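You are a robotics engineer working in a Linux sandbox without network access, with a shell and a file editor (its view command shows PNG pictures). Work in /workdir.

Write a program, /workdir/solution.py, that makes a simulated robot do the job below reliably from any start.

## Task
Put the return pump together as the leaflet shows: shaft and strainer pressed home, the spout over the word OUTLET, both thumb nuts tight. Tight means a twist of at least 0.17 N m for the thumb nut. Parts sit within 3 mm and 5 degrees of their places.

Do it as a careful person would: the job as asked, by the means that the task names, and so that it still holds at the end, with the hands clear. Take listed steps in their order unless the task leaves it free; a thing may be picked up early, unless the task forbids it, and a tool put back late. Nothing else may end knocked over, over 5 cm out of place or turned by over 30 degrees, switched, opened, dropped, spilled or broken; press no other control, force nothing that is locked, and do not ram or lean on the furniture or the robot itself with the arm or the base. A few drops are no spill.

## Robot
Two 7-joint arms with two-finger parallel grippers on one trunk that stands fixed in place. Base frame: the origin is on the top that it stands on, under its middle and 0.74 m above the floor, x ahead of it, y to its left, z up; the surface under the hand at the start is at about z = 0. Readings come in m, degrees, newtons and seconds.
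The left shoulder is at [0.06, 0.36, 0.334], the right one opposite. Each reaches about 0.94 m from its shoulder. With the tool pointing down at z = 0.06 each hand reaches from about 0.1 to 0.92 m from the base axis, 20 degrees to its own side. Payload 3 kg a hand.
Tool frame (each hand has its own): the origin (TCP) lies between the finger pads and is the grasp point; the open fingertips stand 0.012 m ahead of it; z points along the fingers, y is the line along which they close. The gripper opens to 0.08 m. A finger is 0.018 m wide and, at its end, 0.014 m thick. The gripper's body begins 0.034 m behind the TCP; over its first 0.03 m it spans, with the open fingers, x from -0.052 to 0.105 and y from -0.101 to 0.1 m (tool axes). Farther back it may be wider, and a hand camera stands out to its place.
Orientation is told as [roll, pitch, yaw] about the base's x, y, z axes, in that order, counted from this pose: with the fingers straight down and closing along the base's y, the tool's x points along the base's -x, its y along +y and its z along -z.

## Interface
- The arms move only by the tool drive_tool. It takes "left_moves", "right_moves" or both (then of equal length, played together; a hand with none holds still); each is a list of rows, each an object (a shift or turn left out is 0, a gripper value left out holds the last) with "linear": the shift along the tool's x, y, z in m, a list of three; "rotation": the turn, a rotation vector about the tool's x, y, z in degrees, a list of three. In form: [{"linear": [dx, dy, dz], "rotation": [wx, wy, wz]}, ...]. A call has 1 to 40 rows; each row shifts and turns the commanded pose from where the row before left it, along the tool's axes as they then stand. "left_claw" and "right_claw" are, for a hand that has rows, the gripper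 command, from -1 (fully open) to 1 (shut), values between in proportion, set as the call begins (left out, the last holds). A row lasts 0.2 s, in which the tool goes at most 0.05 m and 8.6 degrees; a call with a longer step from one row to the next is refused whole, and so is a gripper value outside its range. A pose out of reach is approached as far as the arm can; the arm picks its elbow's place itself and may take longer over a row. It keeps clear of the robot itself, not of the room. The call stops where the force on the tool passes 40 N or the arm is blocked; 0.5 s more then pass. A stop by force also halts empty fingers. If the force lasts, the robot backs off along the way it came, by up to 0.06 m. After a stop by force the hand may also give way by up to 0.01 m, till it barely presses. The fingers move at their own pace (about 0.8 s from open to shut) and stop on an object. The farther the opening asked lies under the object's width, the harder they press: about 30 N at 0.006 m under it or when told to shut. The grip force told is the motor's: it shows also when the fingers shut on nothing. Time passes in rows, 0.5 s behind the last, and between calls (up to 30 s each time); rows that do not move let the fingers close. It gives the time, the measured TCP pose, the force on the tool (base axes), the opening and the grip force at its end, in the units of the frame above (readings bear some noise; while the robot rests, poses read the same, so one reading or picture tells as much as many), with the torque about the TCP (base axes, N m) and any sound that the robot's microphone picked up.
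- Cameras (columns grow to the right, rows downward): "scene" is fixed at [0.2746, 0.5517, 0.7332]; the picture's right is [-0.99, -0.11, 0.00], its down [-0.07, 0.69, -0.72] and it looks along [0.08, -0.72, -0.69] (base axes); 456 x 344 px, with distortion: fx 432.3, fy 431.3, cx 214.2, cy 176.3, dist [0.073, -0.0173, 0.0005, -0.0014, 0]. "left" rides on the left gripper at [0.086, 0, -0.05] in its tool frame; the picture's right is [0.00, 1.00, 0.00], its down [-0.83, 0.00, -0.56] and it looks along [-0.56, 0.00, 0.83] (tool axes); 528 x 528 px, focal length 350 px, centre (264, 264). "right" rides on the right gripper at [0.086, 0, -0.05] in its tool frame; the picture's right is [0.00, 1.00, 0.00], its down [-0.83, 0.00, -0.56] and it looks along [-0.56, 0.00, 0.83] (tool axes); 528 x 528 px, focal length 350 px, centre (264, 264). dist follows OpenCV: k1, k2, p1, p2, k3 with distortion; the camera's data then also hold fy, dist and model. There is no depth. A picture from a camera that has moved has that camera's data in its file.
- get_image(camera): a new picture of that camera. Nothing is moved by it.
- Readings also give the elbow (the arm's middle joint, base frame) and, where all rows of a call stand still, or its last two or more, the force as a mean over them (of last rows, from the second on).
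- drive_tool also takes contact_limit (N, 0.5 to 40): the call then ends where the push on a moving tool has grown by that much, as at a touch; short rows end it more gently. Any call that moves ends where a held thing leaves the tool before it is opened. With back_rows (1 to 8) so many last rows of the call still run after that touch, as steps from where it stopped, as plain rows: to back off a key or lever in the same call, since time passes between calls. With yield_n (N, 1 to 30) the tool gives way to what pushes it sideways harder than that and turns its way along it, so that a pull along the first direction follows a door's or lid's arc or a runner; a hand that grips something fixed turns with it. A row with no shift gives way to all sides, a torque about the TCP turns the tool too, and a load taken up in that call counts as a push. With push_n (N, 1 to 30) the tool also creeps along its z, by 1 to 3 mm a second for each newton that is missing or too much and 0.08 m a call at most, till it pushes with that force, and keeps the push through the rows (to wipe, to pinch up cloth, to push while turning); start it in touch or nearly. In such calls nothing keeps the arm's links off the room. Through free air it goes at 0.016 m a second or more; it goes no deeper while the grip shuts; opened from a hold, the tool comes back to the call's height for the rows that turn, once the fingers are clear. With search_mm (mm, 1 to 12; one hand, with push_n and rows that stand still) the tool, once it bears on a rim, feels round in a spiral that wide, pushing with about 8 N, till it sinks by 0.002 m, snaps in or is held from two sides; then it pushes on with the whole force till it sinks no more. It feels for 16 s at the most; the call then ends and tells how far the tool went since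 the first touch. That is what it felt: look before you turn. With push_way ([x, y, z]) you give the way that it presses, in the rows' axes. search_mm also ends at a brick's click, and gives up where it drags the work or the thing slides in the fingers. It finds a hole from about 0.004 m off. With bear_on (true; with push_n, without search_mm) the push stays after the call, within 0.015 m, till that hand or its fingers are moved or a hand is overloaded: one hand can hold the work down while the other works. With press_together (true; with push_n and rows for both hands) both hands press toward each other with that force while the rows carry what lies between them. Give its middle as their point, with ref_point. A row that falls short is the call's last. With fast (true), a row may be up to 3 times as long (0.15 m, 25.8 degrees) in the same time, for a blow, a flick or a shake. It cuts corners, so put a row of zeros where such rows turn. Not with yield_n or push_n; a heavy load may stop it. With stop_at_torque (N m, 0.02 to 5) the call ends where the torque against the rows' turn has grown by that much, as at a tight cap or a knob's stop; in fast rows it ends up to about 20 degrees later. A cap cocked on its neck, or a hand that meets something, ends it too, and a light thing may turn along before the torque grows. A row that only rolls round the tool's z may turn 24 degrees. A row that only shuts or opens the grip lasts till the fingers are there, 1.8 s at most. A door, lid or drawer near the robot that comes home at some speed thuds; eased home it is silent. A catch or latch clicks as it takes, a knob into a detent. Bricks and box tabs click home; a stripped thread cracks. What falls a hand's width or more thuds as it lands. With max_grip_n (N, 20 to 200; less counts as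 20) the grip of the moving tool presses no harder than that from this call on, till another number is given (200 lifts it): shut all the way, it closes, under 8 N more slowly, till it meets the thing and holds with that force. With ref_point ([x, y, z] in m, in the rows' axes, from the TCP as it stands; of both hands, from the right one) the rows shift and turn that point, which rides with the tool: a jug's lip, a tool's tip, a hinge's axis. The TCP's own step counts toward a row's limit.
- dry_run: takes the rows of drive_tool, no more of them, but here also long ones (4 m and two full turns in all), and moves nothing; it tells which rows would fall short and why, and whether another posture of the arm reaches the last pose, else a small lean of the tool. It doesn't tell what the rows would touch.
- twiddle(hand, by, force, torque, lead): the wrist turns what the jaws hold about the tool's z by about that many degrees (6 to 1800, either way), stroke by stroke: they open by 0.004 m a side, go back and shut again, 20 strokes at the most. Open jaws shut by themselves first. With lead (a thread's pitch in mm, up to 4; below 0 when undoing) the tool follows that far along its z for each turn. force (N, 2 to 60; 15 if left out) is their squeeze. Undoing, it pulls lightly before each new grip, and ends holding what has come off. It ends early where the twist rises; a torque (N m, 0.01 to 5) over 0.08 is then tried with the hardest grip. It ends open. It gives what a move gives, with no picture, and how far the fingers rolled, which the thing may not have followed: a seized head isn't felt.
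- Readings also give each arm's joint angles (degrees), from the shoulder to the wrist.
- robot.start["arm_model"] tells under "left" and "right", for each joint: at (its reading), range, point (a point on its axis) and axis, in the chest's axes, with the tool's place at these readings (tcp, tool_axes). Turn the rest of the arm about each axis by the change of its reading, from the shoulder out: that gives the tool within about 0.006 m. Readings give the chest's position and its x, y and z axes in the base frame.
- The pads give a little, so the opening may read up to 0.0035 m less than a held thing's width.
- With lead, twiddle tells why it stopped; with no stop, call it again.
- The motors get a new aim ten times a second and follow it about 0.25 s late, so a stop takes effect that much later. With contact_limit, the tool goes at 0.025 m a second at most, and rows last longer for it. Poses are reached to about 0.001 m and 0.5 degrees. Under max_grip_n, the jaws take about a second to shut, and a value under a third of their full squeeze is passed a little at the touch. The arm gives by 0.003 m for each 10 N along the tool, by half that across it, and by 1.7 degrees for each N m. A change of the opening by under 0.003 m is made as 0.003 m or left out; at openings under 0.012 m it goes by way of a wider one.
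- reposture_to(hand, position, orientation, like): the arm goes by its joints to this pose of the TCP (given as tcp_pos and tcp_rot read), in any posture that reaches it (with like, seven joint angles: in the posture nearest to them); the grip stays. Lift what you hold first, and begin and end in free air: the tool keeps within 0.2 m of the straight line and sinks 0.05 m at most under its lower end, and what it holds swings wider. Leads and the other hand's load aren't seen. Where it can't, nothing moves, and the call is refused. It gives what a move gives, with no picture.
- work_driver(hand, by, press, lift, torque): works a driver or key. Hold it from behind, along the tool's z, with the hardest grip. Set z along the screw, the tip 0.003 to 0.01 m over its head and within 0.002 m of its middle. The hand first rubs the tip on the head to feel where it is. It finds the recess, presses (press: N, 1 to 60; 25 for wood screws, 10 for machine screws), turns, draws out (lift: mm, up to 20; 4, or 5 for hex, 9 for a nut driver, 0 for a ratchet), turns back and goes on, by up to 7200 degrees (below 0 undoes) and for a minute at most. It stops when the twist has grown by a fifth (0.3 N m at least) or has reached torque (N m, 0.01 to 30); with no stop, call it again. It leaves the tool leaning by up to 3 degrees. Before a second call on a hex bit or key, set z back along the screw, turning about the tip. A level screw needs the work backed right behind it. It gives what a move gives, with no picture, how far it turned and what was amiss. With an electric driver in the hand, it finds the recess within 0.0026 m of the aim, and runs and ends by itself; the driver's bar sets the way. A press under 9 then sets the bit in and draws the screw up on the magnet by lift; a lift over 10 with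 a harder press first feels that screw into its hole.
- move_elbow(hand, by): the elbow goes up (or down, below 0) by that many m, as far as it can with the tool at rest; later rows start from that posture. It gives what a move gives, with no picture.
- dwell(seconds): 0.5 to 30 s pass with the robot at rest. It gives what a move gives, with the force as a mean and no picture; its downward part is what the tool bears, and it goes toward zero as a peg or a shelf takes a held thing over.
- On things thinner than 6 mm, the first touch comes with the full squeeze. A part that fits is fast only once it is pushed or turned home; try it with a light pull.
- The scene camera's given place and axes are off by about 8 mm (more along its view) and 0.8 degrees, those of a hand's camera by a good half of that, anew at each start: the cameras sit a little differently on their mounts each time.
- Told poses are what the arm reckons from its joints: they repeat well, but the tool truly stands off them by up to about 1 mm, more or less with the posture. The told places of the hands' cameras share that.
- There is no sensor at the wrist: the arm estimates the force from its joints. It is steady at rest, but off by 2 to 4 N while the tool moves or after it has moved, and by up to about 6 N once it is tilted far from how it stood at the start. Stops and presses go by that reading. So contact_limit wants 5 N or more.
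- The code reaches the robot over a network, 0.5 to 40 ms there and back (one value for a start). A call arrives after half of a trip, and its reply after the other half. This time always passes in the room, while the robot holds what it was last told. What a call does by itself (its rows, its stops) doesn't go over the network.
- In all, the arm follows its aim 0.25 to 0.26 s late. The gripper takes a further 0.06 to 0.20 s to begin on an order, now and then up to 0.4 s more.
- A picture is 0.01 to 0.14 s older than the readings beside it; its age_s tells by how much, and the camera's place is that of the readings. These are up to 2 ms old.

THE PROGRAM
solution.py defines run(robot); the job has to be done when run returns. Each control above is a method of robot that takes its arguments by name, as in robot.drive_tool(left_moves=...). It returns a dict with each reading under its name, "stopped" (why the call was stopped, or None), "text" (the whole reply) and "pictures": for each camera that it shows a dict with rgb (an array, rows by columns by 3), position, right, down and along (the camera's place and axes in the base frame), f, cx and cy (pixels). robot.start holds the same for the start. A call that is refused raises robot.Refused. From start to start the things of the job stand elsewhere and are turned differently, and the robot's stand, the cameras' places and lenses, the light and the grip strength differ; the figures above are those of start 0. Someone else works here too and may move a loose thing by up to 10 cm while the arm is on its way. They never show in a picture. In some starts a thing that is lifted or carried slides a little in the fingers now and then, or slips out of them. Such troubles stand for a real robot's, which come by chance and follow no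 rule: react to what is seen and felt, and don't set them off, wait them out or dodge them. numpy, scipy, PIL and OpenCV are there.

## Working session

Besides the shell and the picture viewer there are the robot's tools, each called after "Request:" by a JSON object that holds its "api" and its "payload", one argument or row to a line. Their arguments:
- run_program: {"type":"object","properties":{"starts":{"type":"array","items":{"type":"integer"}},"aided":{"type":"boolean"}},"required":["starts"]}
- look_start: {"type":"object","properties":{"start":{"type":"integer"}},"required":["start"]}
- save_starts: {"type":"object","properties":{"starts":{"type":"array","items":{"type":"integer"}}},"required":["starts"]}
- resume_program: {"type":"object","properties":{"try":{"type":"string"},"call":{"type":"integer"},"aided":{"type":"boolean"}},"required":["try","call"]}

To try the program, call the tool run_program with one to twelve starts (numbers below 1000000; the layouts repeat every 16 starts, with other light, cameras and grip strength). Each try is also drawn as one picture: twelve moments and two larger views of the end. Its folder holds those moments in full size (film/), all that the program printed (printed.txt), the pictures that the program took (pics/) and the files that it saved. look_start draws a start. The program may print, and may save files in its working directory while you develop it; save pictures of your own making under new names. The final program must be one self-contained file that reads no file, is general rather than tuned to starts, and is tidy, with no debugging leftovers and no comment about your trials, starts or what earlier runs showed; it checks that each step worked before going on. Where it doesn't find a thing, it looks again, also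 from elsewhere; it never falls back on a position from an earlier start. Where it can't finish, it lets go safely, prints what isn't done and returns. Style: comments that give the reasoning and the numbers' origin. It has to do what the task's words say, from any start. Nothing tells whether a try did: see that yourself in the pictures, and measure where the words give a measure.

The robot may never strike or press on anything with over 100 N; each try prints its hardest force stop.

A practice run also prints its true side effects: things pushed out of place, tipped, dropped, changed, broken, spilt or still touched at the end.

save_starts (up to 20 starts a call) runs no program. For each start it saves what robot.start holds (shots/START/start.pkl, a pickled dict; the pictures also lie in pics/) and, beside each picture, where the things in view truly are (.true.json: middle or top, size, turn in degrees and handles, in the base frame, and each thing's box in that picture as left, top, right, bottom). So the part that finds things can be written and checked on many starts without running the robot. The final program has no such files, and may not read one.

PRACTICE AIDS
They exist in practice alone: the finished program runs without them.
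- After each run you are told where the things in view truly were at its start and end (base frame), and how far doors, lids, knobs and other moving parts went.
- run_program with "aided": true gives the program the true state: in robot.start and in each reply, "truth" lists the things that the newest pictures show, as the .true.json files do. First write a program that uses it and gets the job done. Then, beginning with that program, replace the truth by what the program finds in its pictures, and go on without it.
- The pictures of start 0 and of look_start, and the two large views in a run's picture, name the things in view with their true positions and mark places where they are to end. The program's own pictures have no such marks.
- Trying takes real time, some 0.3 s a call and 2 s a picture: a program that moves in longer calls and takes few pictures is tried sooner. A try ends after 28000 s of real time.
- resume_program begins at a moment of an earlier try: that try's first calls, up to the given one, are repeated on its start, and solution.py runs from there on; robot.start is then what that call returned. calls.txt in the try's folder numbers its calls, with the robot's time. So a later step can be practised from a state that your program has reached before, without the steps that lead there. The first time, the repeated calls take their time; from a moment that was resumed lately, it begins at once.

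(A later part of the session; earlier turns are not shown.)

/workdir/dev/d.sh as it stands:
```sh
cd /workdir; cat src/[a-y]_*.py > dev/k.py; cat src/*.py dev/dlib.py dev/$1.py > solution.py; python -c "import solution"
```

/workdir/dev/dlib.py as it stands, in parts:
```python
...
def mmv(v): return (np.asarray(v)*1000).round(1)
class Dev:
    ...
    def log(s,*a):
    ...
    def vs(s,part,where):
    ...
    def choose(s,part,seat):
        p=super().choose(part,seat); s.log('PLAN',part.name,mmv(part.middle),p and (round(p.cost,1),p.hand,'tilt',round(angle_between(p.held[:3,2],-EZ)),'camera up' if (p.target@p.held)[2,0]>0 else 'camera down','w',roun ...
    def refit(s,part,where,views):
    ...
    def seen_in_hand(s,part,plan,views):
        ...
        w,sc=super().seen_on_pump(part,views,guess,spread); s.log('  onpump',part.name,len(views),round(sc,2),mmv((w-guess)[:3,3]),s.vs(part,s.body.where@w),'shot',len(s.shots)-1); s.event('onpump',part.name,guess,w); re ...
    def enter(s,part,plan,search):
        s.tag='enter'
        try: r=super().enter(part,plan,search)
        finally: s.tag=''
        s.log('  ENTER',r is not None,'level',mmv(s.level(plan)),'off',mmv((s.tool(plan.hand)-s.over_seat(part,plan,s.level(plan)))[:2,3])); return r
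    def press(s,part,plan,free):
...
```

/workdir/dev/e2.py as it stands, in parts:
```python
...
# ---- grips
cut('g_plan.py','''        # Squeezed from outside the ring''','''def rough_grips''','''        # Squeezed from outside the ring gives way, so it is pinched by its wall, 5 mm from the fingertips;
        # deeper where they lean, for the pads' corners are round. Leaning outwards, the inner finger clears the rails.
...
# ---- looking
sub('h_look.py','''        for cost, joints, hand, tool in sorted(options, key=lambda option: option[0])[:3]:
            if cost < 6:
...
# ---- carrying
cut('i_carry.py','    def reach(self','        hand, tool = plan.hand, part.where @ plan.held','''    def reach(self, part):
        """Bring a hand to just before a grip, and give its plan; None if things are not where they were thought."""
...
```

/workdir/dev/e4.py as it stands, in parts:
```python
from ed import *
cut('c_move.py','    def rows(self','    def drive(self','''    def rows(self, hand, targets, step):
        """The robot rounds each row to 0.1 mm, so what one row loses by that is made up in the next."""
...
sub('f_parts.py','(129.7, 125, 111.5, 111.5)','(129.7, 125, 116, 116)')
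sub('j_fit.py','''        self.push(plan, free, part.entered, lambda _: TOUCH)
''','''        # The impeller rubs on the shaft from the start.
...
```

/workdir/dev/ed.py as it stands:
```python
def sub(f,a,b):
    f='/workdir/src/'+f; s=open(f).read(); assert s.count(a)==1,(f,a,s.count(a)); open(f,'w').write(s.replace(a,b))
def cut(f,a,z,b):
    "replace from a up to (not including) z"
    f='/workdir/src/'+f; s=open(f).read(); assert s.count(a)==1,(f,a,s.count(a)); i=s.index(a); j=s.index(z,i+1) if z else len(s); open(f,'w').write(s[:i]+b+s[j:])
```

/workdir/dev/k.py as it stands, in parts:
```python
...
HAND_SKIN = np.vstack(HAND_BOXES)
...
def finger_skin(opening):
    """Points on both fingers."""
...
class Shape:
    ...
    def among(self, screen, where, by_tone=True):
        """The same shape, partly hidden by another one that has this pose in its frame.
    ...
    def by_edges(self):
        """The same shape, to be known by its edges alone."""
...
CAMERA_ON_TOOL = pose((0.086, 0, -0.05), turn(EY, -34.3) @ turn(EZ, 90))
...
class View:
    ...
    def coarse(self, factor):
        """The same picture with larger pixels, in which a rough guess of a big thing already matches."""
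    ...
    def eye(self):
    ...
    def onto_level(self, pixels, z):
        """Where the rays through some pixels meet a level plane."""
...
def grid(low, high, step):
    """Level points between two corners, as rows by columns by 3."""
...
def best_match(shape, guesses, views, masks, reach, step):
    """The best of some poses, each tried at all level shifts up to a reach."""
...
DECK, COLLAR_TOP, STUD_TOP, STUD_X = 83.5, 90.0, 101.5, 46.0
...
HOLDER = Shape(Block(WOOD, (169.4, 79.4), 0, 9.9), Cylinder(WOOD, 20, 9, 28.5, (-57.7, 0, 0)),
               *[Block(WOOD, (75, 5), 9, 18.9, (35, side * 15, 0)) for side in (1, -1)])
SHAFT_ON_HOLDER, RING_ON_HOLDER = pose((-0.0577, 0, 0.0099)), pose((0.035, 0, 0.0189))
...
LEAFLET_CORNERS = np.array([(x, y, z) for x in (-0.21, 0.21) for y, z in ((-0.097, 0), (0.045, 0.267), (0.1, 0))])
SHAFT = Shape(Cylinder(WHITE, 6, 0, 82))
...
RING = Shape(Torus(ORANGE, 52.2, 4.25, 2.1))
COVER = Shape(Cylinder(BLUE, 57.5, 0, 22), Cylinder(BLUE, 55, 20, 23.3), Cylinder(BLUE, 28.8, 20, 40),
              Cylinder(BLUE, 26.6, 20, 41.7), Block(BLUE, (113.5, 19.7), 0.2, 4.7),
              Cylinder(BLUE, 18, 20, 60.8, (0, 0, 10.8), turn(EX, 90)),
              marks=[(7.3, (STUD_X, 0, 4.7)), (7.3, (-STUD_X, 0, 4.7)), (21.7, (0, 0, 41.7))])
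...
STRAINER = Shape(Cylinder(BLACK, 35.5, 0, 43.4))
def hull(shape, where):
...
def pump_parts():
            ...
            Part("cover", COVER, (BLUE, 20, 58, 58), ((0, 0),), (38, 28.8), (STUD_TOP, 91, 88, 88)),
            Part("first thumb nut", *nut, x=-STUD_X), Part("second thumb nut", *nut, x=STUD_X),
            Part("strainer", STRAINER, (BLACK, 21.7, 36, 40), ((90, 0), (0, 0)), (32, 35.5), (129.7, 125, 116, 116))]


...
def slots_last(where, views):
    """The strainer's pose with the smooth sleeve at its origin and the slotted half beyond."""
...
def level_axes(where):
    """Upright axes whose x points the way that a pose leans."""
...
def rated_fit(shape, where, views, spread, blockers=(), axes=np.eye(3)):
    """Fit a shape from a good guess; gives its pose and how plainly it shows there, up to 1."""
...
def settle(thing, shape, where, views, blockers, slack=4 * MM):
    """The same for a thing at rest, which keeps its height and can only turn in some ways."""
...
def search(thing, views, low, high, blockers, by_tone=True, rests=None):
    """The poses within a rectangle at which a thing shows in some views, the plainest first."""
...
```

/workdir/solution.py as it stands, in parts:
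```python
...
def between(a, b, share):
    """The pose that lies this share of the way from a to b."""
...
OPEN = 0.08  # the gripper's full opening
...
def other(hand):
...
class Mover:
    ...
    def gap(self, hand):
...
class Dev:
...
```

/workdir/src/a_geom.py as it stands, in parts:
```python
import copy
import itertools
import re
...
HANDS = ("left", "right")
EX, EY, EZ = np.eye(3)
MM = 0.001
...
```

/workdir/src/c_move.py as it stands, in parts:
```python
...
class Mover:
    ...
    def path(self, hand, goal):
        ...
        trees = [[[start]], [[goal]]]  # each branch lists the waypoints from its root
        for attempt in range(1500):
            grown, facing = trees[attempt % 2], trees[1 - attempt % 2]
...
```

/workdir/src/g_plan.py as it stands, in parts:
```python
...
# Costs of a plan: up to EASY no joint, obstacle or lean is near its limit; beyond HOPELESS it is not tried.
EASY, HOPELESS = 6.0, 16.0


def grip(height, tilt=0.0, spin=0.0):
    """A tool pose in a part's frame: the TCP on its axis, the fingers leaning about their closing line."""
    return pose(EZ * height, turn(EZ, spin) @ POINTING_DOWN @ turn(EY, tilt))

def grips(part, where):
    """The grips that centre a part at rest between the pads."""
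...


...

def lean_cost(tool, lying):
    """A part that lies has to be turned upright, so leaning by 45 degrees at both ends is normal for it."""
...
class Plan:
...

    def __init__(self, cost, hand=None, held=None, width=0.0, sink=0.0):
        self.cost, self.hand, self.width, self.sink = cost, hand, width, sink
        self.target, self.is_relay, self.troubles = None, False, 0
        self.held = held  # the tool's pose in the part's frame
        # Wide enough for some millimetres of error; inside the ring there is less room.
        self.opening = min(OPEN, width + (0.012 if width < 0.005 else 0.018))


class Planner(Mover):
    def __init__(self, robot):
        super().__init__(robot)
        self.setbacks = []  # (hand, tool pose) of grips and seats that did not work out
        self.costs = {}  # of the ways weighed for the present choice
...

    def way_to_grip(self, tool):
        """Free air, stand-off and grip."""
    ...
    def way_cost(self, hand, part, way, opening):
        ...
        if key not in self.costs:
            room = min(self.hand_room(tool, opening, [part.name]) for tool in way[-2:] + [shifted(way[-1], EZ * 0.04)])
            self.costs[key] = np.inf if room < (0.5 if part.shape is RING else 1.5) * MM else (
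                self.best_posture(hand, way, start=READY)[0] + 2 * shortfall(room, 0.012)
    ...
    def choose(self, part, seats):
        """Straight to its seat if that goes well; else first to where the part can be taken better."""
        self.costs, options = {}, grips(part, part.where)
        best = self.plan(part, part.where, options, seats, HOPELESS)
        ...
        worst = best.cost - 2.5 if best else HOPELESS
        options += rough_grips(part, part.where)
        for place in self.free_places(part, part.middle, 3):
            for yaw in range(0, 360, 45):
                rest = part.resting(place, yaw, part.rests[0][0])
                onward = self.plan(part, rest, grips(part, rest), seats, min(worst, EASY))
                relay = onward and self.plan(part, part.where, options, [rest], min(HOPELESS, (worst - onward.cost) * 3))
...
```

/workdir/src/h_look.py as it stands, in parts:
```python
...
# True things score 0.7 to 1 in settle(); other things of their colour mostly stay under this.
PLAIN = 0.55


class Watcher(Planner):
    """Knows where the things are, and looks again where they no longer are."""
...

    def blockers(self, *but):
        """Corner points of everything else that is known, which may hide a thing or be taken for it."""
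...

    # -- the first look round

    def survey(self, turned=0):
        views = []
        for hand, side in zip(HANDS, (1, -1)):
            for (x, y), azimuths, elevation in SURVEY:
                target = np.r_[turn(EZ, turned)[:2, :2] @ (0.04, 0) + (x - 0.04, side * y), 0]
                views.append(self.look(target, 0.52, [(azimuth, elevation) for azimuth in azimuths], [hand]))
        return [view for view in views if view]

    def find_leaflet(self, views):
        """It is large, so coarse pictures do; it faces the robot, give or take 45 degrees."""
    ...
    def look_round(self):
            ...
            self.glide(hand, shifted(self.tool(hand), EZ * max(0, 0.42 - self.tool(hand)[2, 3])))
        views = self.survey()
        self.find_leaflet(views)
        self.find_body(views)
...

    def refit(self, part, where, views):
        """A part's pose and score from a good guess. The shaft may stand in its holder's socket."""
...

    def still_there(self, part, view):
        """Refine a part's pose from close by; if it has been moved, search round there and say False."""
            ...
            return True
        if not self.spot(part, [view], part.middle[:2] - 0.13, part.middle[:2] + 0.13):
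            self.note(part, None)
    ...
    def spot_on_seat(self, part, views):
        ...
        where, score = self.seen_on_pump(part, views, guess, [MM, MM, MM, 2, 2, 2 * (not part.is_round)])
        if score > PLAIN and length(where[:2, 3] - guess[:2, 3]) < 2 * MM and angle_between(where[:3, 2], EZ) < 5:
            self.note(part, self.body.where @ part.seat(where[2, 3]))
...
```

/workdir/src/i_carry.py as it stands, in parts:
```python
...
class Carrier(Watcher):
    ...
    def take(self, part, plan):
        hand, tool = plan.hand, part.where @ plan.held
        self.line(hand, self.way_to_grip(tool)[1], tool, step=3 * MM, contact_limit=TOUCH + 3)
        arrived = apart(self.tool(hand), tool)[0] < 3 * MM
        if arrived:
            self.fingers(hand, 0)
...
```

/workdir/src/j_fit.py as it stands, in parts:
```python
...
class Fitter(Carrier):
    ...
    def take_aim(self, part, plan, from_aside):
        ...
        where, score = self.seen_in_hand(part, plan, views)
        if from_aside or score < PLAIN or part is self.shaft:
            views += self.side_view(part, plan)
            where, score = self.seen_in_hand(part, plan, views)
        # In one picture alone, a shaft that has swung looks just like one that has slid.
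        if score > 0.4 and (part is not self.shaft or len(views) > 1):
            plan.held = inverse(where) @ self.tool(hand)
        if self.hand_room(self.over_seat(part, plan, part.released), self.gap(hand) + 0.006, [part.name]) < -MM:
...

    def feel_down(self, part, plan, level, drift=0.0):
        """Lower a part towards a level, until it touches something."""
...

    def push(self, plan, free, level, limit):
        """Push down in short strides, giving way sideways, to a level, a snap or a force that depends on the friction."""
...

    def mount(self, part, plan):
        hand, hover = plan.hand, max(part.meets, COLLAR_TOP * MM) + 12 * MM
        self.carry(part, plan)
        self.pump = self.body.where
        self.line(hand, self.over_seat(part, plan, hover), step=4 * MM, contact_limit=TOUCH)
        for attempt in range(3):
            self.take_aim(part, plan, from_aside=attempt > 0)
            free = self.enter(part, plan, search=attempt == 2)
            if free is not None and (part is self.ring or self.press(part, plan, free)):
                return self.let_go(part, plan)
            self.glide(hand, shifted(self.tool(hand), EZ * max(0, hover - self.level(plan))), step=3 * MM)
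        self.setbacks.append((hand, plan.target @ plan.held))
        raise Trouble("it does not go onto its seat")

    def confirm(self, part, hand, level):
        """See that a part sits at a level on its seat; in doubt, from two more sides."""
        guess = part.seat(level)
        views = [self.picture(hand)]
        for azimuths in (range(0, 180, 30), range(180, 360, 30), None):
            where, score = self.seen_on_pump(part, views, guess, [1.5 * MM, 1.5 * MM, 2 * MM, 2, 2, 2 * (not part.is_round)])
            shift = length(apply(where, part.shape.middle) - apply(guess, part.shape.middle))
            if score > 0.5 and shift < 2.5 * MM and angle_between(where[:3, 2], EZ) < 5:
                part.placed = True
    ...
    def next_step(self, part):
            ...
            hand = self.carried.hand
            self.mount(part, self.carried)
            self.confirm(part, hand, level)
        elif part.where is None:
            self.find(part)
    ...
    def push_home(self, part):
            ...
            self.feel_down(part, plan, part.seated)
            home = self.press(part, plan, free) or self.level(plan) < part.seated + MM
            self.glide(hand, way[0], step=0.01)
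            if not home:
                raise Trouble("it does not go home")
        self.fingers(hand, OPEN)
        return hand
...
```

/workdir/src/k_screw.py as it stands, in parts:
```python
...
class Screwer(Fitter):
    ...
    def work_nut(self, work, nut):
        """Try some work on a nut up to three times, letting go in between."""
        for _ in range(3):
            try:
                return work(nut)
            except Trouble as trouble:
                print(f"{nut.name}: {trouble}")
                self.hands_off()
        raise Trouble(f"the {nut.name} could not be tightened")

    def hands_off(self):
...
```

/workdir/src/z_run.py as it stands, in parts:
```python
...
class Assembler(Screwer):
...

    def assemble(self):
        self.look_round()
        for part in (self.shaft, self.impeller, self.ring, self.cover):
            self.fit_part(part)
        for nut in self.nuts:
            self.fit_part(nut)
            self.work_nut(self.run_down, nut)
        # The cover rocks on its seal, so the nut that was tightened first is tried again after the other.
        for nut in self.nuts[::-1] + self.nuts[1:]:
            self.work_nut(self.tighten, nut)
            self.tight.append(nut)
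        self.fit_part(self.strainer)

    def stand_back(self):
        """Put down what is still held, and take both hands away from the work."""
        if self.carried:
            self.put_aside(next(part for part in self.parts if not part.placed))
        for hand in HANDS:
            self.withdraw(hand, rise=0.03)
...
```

```bash
cd /workdir/dev && python - <<'E'
from ed import *
# ---------- planning
cut('g_plan.py','def grips(part, where):','def lean_cost','''def centring_grips(part, where):
    """The grips that centre a part at rest between the pads; leaning ones reach no deeper than a straight one."""
    lying = abs(where[2, 2]) < 0.9
    tools = [where @ grip(part.grip_at, tilt, spin) for tilt in range(-180, 180, 15)
             for spin in range(0, 360, 180 if lying else 30)]
    return [Grip(tool, part.width, np.inf if lying else 0.012, 0) for tool in tools
            if angle_between(tool[:3, 2], -EZ) < (62 if lying else 47)]


def pinches(ring, where):
    """Squeezed from outside the ring gives way, so it is pinched by its wall, 5 mm from the fingertips."""
    walls = [where @ grip(ring.grip_at, 0, spin) @ pose(EY * side * RING.solids[0].radius)
             for spin in range(0, 360, 15) for side in (1, -1)]
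    return [Grip(wall @ pose(axes=turn(EY, tilt)), ring.width, 0.008, 0, back=0.007)
            for wall in walls for tilt in range(-45, 46, 15)]


def rough_grips(part, where):
    """Grips from any side, which serve to get a small part out of a corner; it may twist as they close."""
    if part.shape.middle[2] > 0.025 or part.shape in (RING, COVER):
        return []
    found = []
    for spin in range(0, 360, 15):
        axes = level_axes(where) @ turn(EZ, spin) @ POINTING_DOWN
        spans = apply(where, part.shape.corners) @ axes
        middle = axes @ (spans.min(0) + spans.max(0)) / 2
        if part.shape is STRAINER and abs(axes[:, 1] @ where[:3, 2]) > 0.6:
            continue  # a finger would go into its open end, and carry it off
        # Beyond these leans the camera, or the gripper's back, meets the bench.
        for tilt, depth, aside in itertools.product((-50, -25, 0, 25, 50), (np.inf, 5 * MM), (0, 0.01, -0.01)):
            cost = 1 + 3 * abs(np.sin(np.radians(2 * spin))) + (depth < np.inf) + 200 * abs(aside)
            found.append(Grip(pose(middle + axes[:, 1] * aside, axes @ turn(EY, tilt)),
                              np.ptp(spans[:, 1]) + 2 * abs(aside), depth, cost))
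    return found


''')
sub('g_plan.py','''EASY, HOPELESS = 6.0, 16.0
''','''EASY, HOPELESS = 6.0, 16.0
# A way to take a part: the pose of the point between the pads, the part's width there, how far below that
# point the fingertips may reach, an extra cost, and how far behind that point the TCP stays.
Grip = collections.namedtuple("Grip", "pinch width depth cost back", defaults=[0.0])
''')
sub('a_geom.py','import copy\n','import collections\nimport copy\n')
sub('g_plan.py','''    def way_to_grip(self, tool):''','''    def options(self, part, where, grips=None):
        """Plans that begin with these grips, each raised until the fingers clear the bench, boards and rails."""
        grips = (pinches if part.shape is RING else centring_grips)(part, where) if grips is None else grips
        corners, plans = apply(where, part.shape.corners), []
        supports = [piece for piece in self.pieces([part.name])
                    if piece.top < corners[:, 2].min() + 0.012 and piece.distance(corners).min() < 0.04]
        for pinch, width, depth, cost, back in grips:
            tool, plan = pinch @ pose((0, 0, -back)), Plan(cost, width=width)
            tips = apply(tool, TIPS)[:, 2].min()
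            raised = max(0, pinch[2, 3] - depth - tips, 0.5 * MM - tips)
            fingers = apply(tool, np.vstack([finger_skin(plan.opening), finger_skin(width)]))
            for piece in supports:
                over = piece.distance(fingers * (1, 1, 0) + EZ * (piece.top - MM)) < 0.5 * MM
                raised = max(raised, piece.top + 0.5 * MM - fingers[over, 2].min(initial=1))
            plan.held, bite = inverse(where) @ shifted(tool, EZ * raised), pinch[2, 3] - tips - raised
            if bite > MM and part.hull.distance(apply(plan.held, HAND_SKIN)).min() > 4 * MM:
                # With little of the pads below the part's middle, the fingers are to feel for what is under it.
                plan.sink = 3 * MM if bite < 4 * MM else 0.0
                plan.cost += lean_cost(tool, abs(where[2, 2]) < 0.9) * (1 + shortfall(bite, 6 * MM) * 4)
                plan.cost += 3 * shortfall(bite, 6 * MM)
                for plan.hand in HANDS:
                    plans.append(copy.copy(plan))
        return plans

    def way_to_grip(self, tool):''')
sub('g_plan.py','''held=None, width=0.0, sink=0.0):
        self.cost, self.hand, self.width, self.sink = cost, hand, width, sink
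        self.target, self.is_relay, self.troubles = None, False, 0''','''held=None, width=0.0):
        self.cost, self.hand, self.width = cost, hand, width
        self.target, self.is_relay, self.troubles, self.sink = None, False, 0, 0.0''')
sub('g_plan.py','''            room = min(self.hand_room(tool, opening, [part.name]) for tool in way[-2:] + [shifted(way[-1], EZ * 0.04)])
            self.costs[key] = np.inf if room < (0.5 if part.shape is RING else 1.5) * MM else (''','''            tools = [way[-2]] + [shifted(way[-1], EZ * rise) for rise in (2 * MM, 0.04)]
            room = min(self.hand_room(tool, opening, [part.name]) for tool in tools)
            self.costs[key] = np.inf if room < 1.5 * MM else (''')
sub('g_plan.py','{}, grips(part, part.where)','{}, self.options(part, part.where)')
sub('g_plan.py','options += rough_grips(part, part.where)','options += self.options(part, part.where, rough_grips(part, part.where))')
sub('g_plan.py','rest, grips(part, rest), seats','rest, self.options(part, rest), seats')
sub('g_plan.py','for yaw in range(0, 360, 45):','for yaw in range(0, 360 if part.rests[0][0] or not part.is_round else 1, 45):')

# ---------- looking
cut('h_look.py','    def blockers(self, *but):','    # -- the first look round','''    def blockers(self, *but, above=0.0):
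        """Corner points of everything else that is known to rise above a level, and may hide a thing or pass for it."""
        known = [[apply(thing.where @ solid.frame, solid.corners) for solid in thing.shape.solids]
                 for thing in [self.body, self.holder] + self.parts if thing.where is not None and thing not in but]
        known = [[corners for corners in solids if corners[:, 2].max() > above] for solids in known]
        leaflet = [] if self.leaflet is None else [apply(self.leaflet, LEAFLET_CORNERS)]
        return [np.vstack(solids) for solids in known if solids] + ROBOT_BLOCKERS + leaflet

''')
cut('h_look.py','    def refit(self, part','    def still_there','''    def round_about(self, part, where):
        """The blockers for a part in this pose; one that has fallen may lie on a board or on the deck."""
        if part.has_fallen:
            return self.blockers(part, above=apply(where, part.shape.corners)[:, 2].min() + 0.024)
        return self.blockers(part, *([self.holder, self.ring] if part in (self.shaft, self.ring) else []))

    def refit(self, part, where, views):
        """A part's pose and score from a good guess. The shaft may stand in its holder's socket."""
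        if part is self.shaft and where[2, 2] > 0.9 and self.holder.where is not None:
            shape = SHAFT.among(HOLDER, inverse(where) @ self.holder.where, by_tone=False)
            return rated_fit(shape, where, views, [2 * MM, 2 * MM, 0.3 * MM, 0, 0, 0],
                             self.blockers(part, self.holder, self.ring))
        blockers = self.round_about(part, where)
        fits = [settle(part, part.shape, where, views, blockers)]
        if not part.is_round and fits[0][1] < 0.8:
            fits += [settle(part, part.shape, where @ pose(axes=turn(EZ, yaw)), views, blockers)
                     for yaw in (-12, -6, 6, 12)]
        if part.has_fallen:
            fits.append(settle(part, part.shape.by_edges(), where, views, blockers))
        return max(fits, key=lambda pair: pair[1])

    def accept(self, part, where, views):
        """Note a part that was found. A round one may be given any spin, so it gets the one that suits its grips."""
        if part is self.strainer:
            where = slots_last(where, views)
        if part is self.ring and self.holder.where is not None:
            across = unit(np.cross(where[:3, 2], self.holder.where[:3, 0]))  # some grips then fit between the rails
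            where = pose(where[:3, 3], np.c_[np.cross(across, where[:3, 2]), across, where[:3, 2]])
        elif part.is_round:
            where = pose(where[:3, 3], turn(EZ, heading(where[:3, 2])) @ turn(EY, angle_between(where[:3, 2], EZ)))
        self.note(part, where)
        return True

    def spot(self, part, views, low, high):
        """Search a rectangle of the bench for a part, and note where it is; False if it does not show."""
        found, beside = [], [part]
        if part in (self.shaft, self.ring):
            beside += [self.holder, self.ring]
            self.spot_holder(views, low, high)
            if self.holder.where is not None:
                place = SHAFT_ON_HOLDER if part is self.shaft else RING_ON_HOLDER
                found = [self.refit(part, self.holder.where @ place, views)]
        if not found or found[0][1] < PLAIN:
            found = search(part, views, low, high, self.blockers(*beside))
        return bool(found) and found[0][1] > PLAIN and self.accept(part, found[0][0], views)

    def suspects(self, part, view):
        """The poses in which a part that has fallen may lie, by one picture: on the bench or on the pump's deck."""
        seen = view.onto_level(np.array([(0, 0), (0, 1), (1, 0), (1, 1)]) * view.size, 0)[:, :2]
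        bench = np.clip(seen.min(0), *BENCH), np.clip(seen.max(0), *BENCH)
        deck = self.body.middle[:2] - 0.05, self.body.middle[:2] + 0.05
        found = []
        for (area, level), by_tone in itertools.product(((bench, 0), (deck, DECK)), (True, False)):
            rests = {(lean, level) for lean, _ in part.rests}
            found += search(part, [view], *area, self.blockers(part, above=level * MM + 0.024), by_tone, rests)
        if part is self.shaft and self.holder.where is not None:
            found.append(self.refit(part, self.holder.where @ SHAFT_ON_HOLDER, [view]))
        return [where for where, score in sorted(found, key=lambda pair: -pair[1]) if score > 0.45]

    def close_views(self, point):
        """Pictures of a point from two different sides."""
        views, azimuths = [], ANY_AZIMUTH
        for distance in (0.2, 0.2, 0.3, 0.3):
            directions = [way for way in itertools.product(azimuths, (50, 70)) if self.in_sight(point, *way)]
            view = self.look(point, distance, directions) if len(views) < 2 else None
            if view:
                views, azimuths = views + [view], heading(view.eye[:3, 2]) + np.arange(60, 301, 30)
        return views

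    def inspect(self, part, where, eye):
        """Check a suspect from close by. It may lean on a board or rail, and so be nearer to the eye that saw it."""
        middle = apply(where, part.shape.middle)
        views = self.close_views(middle)
        if not views:
            return False
        best, score = self.refit(part, where, views)
        if len(views) > 1 and score < 0.85 and not (part is self.shaft and where[2, 2] > 0.9):
            axes, blockers, lying = level_axes(where), self.round_about(part, where), abs(where[2, 2]) < 0.9
            guesses = [pose(middle + (eye - middle) * rise / (eye - middle)[2],
                            axes @ turn(EX, roll) @ turn(EY, pitch) @ axes.T) @ pose(-middle) @ where
                       for rise in np.arange(0, 0.022, 0.003) for pitch in range(-18, 19, 6)
                       for roll in ((0,) if lying else range(-18, 19, 9))]
            small = [view.coarse(2) for view in views]
            masks = [view.free(blockers, length(middle - view.eye[:3, 3])) for view in small]
            for shape in (part.shape, part.shape.by_edges()):
                guess = best_match(shape, guesses, small, masks, 4.5 * MM, 1.5 * MM)
                leaning = rated_fit(shape, guess, views, [2 * MM] * 3 + [4 * (not lying), 4, 4], blockers, axes)
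                best, score = max((best, score), (leaning[0], leaning[1] - 0.05), key=lambda pair: pair[1])
        return score > PLAIN and self.accept(part, best, views)

    def views_for(self, part):
        """Pictures from above and from the sides of where a part last was, then of all the bench."""
        if part.last_seen is not None:
            for distance, azimuths, elevations in ((0.38, ANY_AZIMUTH, (90, 75)), (0.3, range(0, 180, 30), (70, 55)),
                                                   (0.3, range(180, 360, 30), (70, 55))):
                yield self.look(np.r_[part.last_seen[:2], 0], distance, itertools.product(azimuths, elevations))
        yield from self.survey(turned=self.random.uniform(0, 360))

    def find(self, part):
        """Look for a part that is not where it was; it may have been moved, or have fallen in any way."""
        self.note(part, None)
        part.has_fallen, cleared = True, []
        for view in filter(None, self.views_for(part)):
            if self.spot_on_seat(part, [view]):
                return
            for where in self.suspects(part, view)[:3]:
                middle = apply(where, part.shape.middle)
                if sum(length(middle - place) < 0.02 for place in cleared) < 2:
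                    if self.inspect(part, where, view.eye[:3, 3]):
                        return
                    cleared.append(middle)
        raise Trouble(f"the {part.name} was not found")

''')
cut('h_look.py','    def survey(self, turned=0):','    def find_leaflet','''    def survey(self, turned=0):
        """Pictures of the whole bench, one by one; None for a place that no camera gets to see."""
        for hand, side in zip(HANDS, (1, -1)):
            for (x, y), azimuths, elevation in SURVEY:
                target = np.r_[turn(EZ, turned)[:2, :2] @ (0.04, 0) + (x - 0.04, side * y), 0]
                yield self.look(target, 0.52, [(azimuth, elevation) for azimuth in azimuths], [hand])

''')
sub('h_look.py','views = self.survey()\n','views = list(filter(None, self.survey()))\n')
sub('h_look.py','''        if not self.spot(part, [view], part.middle[:2] - 0.13, part.middle[:2] + 0.13):''','''        if part.has_fallen or not self.spot(part, [view], part.middle[:2] - 0.13, part.middle[:2] + 0.13):''')

# ---------- taking
sub('i_carry.py','''        self.line(hand, self.way_to_grip(tool)[1], tool, step=3 * MM, contact_limit=TOUCH + 3)
        arrived = apart(self.tool(hand), tool)[0] < 3 * MM
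''','''        self.line(hand, self.way_to_grip(tool)[1], shifted(tool, EZ * plan.sink), step=3 * MM, contact_limit=TOUCH + 3)
        if plan.sink and self.aim[hand] is not None:
            self.line(hand, shifted(tool, -EZ * plan.sink), step=MM, contact_limit=TOUCH)
            self.line(hand, self.tool(hand))
        arrived = apart(self.tool(hand), tool)[0] < 3 * MM + plan.sink / 3
''')

# ---------- fitting
sub('j_fit.py','''        if from_aside or score < PLAIN or part is self.shaft:
            views += self.side_view(part, plan)
            where, score = self.seen_in_hand(part, plan, views)
        # In one picture alone, a shaft that has swung looks just like one that has slid.
        if score > 0.4 and (part is not self.shaft or len(views) > 1):
''','''        # In one picture alone a part that has swung looks much like one that has slid, the thin shaft most of all.
        shift, swing = apart(where @ plan.held, self.tool(hand))
        doubtful = part is self.shaft or shift > 3 * MM or swing > 4
        if from_aside or doubtful or score < PLAIN:
            views += self.side_view(part, plan)
            where, score = self.seen_in_hand(part, plan, views)
        if score > 0.4 and (len(views) > 1 or from_aside or not doubtful):
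''')
cut('j_fit.py','    def feel_down(','    def push(self','''    def feel_down(self, part, plan, level, aside=0.0):
        """Lower a part towards a level, until it touches something."""
        self.line(plan.hand, shifted(self.over_seat(part, plan, level), aside),
                  step=1.5 * MM, contact_limit=TOUCH, rest=3)

    def raise_to(self, plan, level):
        if self.level(plan) < level - MM:
            self.glide(plan.hand, shifted(self.tool(plan.hand), EZ * (level - self.level(plan))), step=3 * MM)

    def enter(self, part, plan, aside):
        """Lower a part this far beside its aim until it is in or stands on a rim; gives the force reading before."""
        hand, above = plan.hand, part.meets + 4 * MM
        self.raise_to(plan, above)
        self.line(hand, shifted(self.over_seat(part, plan, self.level(plan)), aside), step=3 * MM, contact_limit=TOUCH)
        self.feel_down(part, plan, above, aside)
        free = self.force(hand)
        if self.level(plan) < above + 2 * MM:
            # Friction in its joints keeps the arm up to 1 mm beside the commanded way; that is steered against.
            drift = (self.tool(hand) - self.commanded(hand))[:3, 3] * (1, 1, 0)
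            self.line(hand, shifted(self.commanded(hand), -drift))
            self.feel_down(part, plan, part.entered - 2 * MM * (part is not self.ring), aside - drift)
            if part is not self.ring:
                # The impeller rubs on the shaft from the start.
                self.push(plan, free, part.entered, lambda _: 26 if part is self.impeller else TOUCH)
        return free

    def gauge(self, nut, plan):
        """A nut goes only 2 mm onto its stud unturned, too little to go by a picture: its rim feels the stud's top."""
        self.enter(nut, plan, self.tool(plan.hand)[:3, 1] * (3.5 * MM, 3.5 * MM, 0))
        if nut.entered - 1.5 * MM < self.level(plan) < nut.meets + 4 * MM:
            self.pump = shifted(self.pump, EZ * (self.level(plan) - nut.meets))

    def feel_in(self, part, plan, tries):
        """Try the aim, then the likeliest places round it; gives the force reading in free air once the part is in."""
        hand, places = plan.hand, grid((-4 * MM,) * 2, (4 * MM,) * 2, 0.25 * MM).reshape(-1, 3)
        sight = unit((self.tool(hand) @ CAMERA_ON_TOOL)[:3, 2] * (1, 1, 0))
        doubt = length(places) - 0.3 * np.abs(places @ sight)  # a picture tells least along its line of sight
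        for _ in range(tries):
            aside = places[doubt.argmin()]
            free = self.enter(part, plan, aside)
            if self.level(plan) < part.entered + 3 * MM * (part is self.ring):
                return free
            # The chamfers catch a part from about 1 mm off, and just beyond that they push it towards the hole.
            touched = (self.tool(hand) - self.over_seat(part, plan, self.level(plan)))[:3, 3] * (1, 1, 0)
            doubt[(length(places - touched) < 1.4 * MM) | (length(places - aside) < 0.6 * MM)] = np.inf
            nudge = (self.force(hand) - free) * (1, 1, 0)
            doubt -= 0.15 * places @ nudge / max(length(nudge), 4)
        return None

''')
cut('j_fit.py','    def mount(self','    def confirm','''    def mount(self, part, plan):
        """Put the part in the hand on its seat and let go; False if it is on, but still has to be pressed home."""
        hand, hover = plan.hand, max(part.meets, COLLAR_TOP * MM) + 12 * MM
        self.carry(part, plan)
        self.pump = self.body.where
        self.line(hand, self.over_seat(part, plan, hover), step=4 * MM, contact_limit=TOUCH)
        for from_aside, tries in ((False, 3), (True, 7)):
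            self.take_aim(part, plan, from_aside)
            if part in self.nuts:
                self.gauge(part, plan)
            free = self.feel_in(part, plan, 1 if part is self.ring else tries)
            home = free is not None and (part is self.ring or self.press(part, plan, free))
            # Pulled off again, the impeller would take the shaft with it.
            if home or (free is not None and (part.snaps or part is self.impeller)):
                self.let_go(part, plan)
                return home
            self.raise_to(plan, hover)
        self.setbacks.append((hand, plan.target @ plan.held))
        raise Trouble("it does not go onto its seat")

''')
sub('j_fit.py','''            self.mount(part, self.carried)
            self.confirm(part, hand, level)
''','''            if not self.mount(part, self.carried):
                self.note(part, None)
                raise Trouble("it has not gone right home")
            self.confirm(part, hand, level)
''')
sub('c_move.py','range(1500)','range(900)')
s=open('dlib.py').read()
s=s.replace('''    def enter(s,part,plan,search):
        s.tag='enter'
        try: r=super().enter(part,plan,search)
        finally: s.tag=''
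        s.log('  ENTER',r is not None,'level',''','''    def inspect(s,part,where,eye):
        s.log('  suspect',s.vs(part,where),'shot',len(s.shots)-1); r=super().inspect(part,where,eye); s.log('  INSPECT',part.name,r and s.vs(part,part.where),'shot',len(s.shots)-1); return r
    def enter(s,part,plan,aside):
        s.tag='enter'
        try: r=super().enter(part,plan,aside)
        finally: s.tag=''
        s.log('  ENTER',s.level(plan)<part.entered+3*MM*(part is s.ring),'aside',mmv(aside[:2]),'F',(s.force(plan.hand)-r).round(1),'level',''')
s=s.replace("'w',round(p.width*1000),","'w',round(p.width*1000),'sink'*(p.sink>0),")
open('dlib.py','w').write(s)
E
sh d.sh x5; python t32.py ../runs/038_start{3,13,1} ../runs/043_start{0,4,2}
```

```text
../runs/038_start3 [0.152 0.472 0.021] 8.6 left False phi -165 lean 45 roll 0 tips [26.7 14. ] sink 0.0 room 0.7 13.2s
../runs/038_start13 [0.184 0.493 0.022] 6.3 left False phi -165 lean 45 roll 0 tips [27.6 14.9] sink 0.0 room 0.8 9.1s
../runs/038_start1 [0.121 0.164 0.02 ] 3.2 right False phi 0 lean 15 roll 0 tips [17.9 13.2] sink 0.0 room 2.6 8.4s
../runs/043_start0 [0.145 0.077 0.021] 3.5 right False phi -165 lean 15 roll 0 tips [21.  16.3] sink 0.0 room 0.5 10.4s
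../runs/043_start4 [0.128 0.134 0.021] 3.3 right False phi 0 lean 15 roll 0 tips [18.5 13.8] sink 0.0 room 2.6 9.0s
../runs/043_start2 [0.353 0.368 0.022] 2.8 right False phi 0 lean 0 roll 0 tips [16.6 16.6] sink 0.0 room 3.5 10.1s
```

```bash
cd /workdir && grep -h "onpump" runs/043_*/log.txt runs/038_*/log.txt | sed -e 's/first thumb //; s/second thumb //; s/seal //' | python -c "
import sys,re,collections
d=collections.defaultdict(list)
for l in sys.stdin:
    w=l.split(); m=re.search(r'true-est \[([^\]]*)\]',l)
    ok=m and sum(float(x)**2 for x in m.group(1).split())<16
    d[w[3],bool(ok)].append(float(w[5]))
for k in sorted(d): print(k,sorted(d[k]) if k[1] else sorted(d[k])[-12:])
"
```

```text
('cover', False) [0.26]
('cover', True) [0.85, 0.88, 0.88, 0.88, 0.9, 0.9, 0.9, 0.9, 0.95, 0.95]
('impeller', False) [0.38, 0.38, 0.39, 0.4, 0.43, 0.43, 0.44, 0.47, 0.48, 0.49, 0.49, 0.5]
('impeller', True) [0.91, 0.93, 0.94, 0.95, 0.96, 0.96, 0.96, 0.96, 0.96, 0.97, 0.98, 0.99]
('nut', False) [0.0, 0.0, 0.04]
('nut', True) [0.69, 0.7, 0.71, 0.72, 0.72, 0.73, 0.74, 0.76, 0.77, 0.77, 0.77, 0.79, 0.79, 0.79, 0.8, 0.8, 0.81, 0.81, 0.82, 0.82, 0.83, 0.83, 0.83, 0.84, 0.87, 0.88, 0.89, 0.89, 0.9, 0.9, 0.91, 0.93, 0.94, 0.98, 0.98, 0.99, 1.0, 1.0]
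('ring', False) [0.0, 0.0, 0.0, 0.0, 0.0, 0.0, 0.0, 0.0, 0.0, 0.0, 0.0, 0.0]
('ring', True) [0.95, 0.95, 0.95, 0.96, 0.96, 0.96, 0.96, 0.96, 0.97, 0.98]
('shaft', True) [0.86, 0.9, 0.91, 0.91, 0.92, 0.95, 1.0, 1.0, 1.0, 1.0, 1.0, 1.0, 1.0, 1.0]
('strainer', False) [0.0, 0.0, 0.0, 0.0, 0.0, 0.0, 0.0, 0.0, 0.0, 0.0, 0.0, 0.0]
('strainer', True) [0.73, 0.78, 0.83, 0.84, 0.84, 0.87, 0.97]
```

```bash
cd /workdir/dev && python - <<'E'
from ed import *
sub('h_look.py','''PLAIN = 0.55
''','''PLAIN = 0.55
# On its seat a part scores 0.7 or more; the pump's own round edges can lend an absent one 0.5.
SEATED = 0.62
''')
sub('h_look.py','if score > PLAIN and length(where[:2, 3] - guess','if score > SEATED and length(where[:2, 3] - guess')
sub('j_fit.py','if score > 0.5 and shift < 2.5 * MM','if score > SEATED and shift < 2.5 * MM')
sub('j_fit.py','''            if not self.mount(part, self.carried):
                self.note(part, None)
                raise Trouble("it has not gone right home")
            self.confirm(part, hand, level)
''','''            if self.mount(part, self.carried):
                self.confirm(part, hand, level)
            else:
                self.note(part, None)
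                self.spot_on_seat(part, [self.picture(hand)])
''')
sub('j_fit.py','''            home = self.press(part, plan, free) or self.level(plan) < part.seated + MM
            self.glide(hand, way[0], step=0.01)
            if not home:
                raise Trouble("it does not go home")
''','''            self.press(part, plan, free)
            self.glide(hand, way[0], step=0.01)
''')
sub('g_plan.py','''                for plan.hand in HANDS:
                    plans.append(copy.copy(plan))
''','''                plans += [plan.by(hand) for hand in HANDS]
''')
sub('g_plan.py','''(0.012 if width < 0.005 else 0.018))
''','''(0.012 if width < 0.005 else 0.018))

    def by(self, hand):
        plan = copy.copy(self)
        plan.hand = hand
        return plan
''')
sub('k_screw.py','''        """Try some work on a nut up to three times, letting go in between."""
        for _ in range(3):
            try:
                return work(nut)
            except Trouble as trouble:
                print(f"{nut.name}: {trouble}")
                self.hands_off()
        raise Trouble(f"the {nut.name} could not be tightened")
''','''        """Try some work on a nut up to three times, letting go in between; False if it never went through."""
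        for _ in range(3):
            try:
                work(nut)
                return True
            except Trouble as trouble:
                print(f"{nut.name}: {trouble}")
                self.hands_off()
        return False
''')
cut('z_run.py','    def assemble','    def stand_back','''    def assemble(self):
        self.look_round()
        self.fit_part(self.shaft)
        self.fit_part(self.impeller)
        if [sound for sound in self.sounds if sound in ("snap", "pop")][-1:] == ["pop"]:
            self.push_home(self.shaft)  # the impeller has pulled it out of its catch
        self.fit_part(self.ring)
        self.fit_part(self.cover)
        for nut in self.nuts:
            self.fit_part(nut)
            self.work_nut(self.run_down, nut)
        # The cover rocks on its seal, so the nut that was tightened first is tried again after the other.
        for nut in self.nuts[::-1] + self.nuts[1:]:
            if self.work_nut(self.tighten, nut):
                self.tight.append(nut)
        self.fit_part(self.strainer)

''')
E
cat > x8.py <<'E'
class Drop(D):
    dropped=()
    def withdraw(s,hand,skip=(),rise=0.0):
        if s.carried and not skip and s.carried.hand==hand and s.cur not in s.dropped:
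            s.dropped+=(s.cur,); rng=np.random.default_rng(int(s.now['time']*100))
            T=shifted(s.commanded(hand),EZ*rng.uniform(0.015,0.045)); s.glide(hand,T,step=0.012)
            s.line(hand,shifted(T,np.r_[rng.normal(0,0.004,2),0.03]),step=0.012,opening=min(OPEN,max(0.0125,s.gap(hand)+0.007)))
            s.fingers(hand,0); s.log('DROPPED',s.cur)
            raise Trouble('test drop')
        return super().withdraw(hand,skip,rise)
    def take(s,part,plan):
        s.cur=part.name; return super().take(part,plan)
def run(robot):
    m=Drop(robot)
    for work in (m.assemble,m.stand_back):
        try: work()
        except Exception as e: m.log(traceback.format_exc()); print('FAILED',repr(e))
    m.log('END',m.left_undone(),'cpu',round(time.process_time())); print(m.left_undone() or 'done'); m.dump()
E
sh build.sh; cd ..; python -c "import solution"; python -m pyflakes solution.py 2>&1 | head; wc solution.py
```

```text
python3.13: No module named pyflakes
  2176  14620 117498 solution.py
```

```bash
cd /workdir && sh dev/d.sh x5
```

```text
(no output)
```

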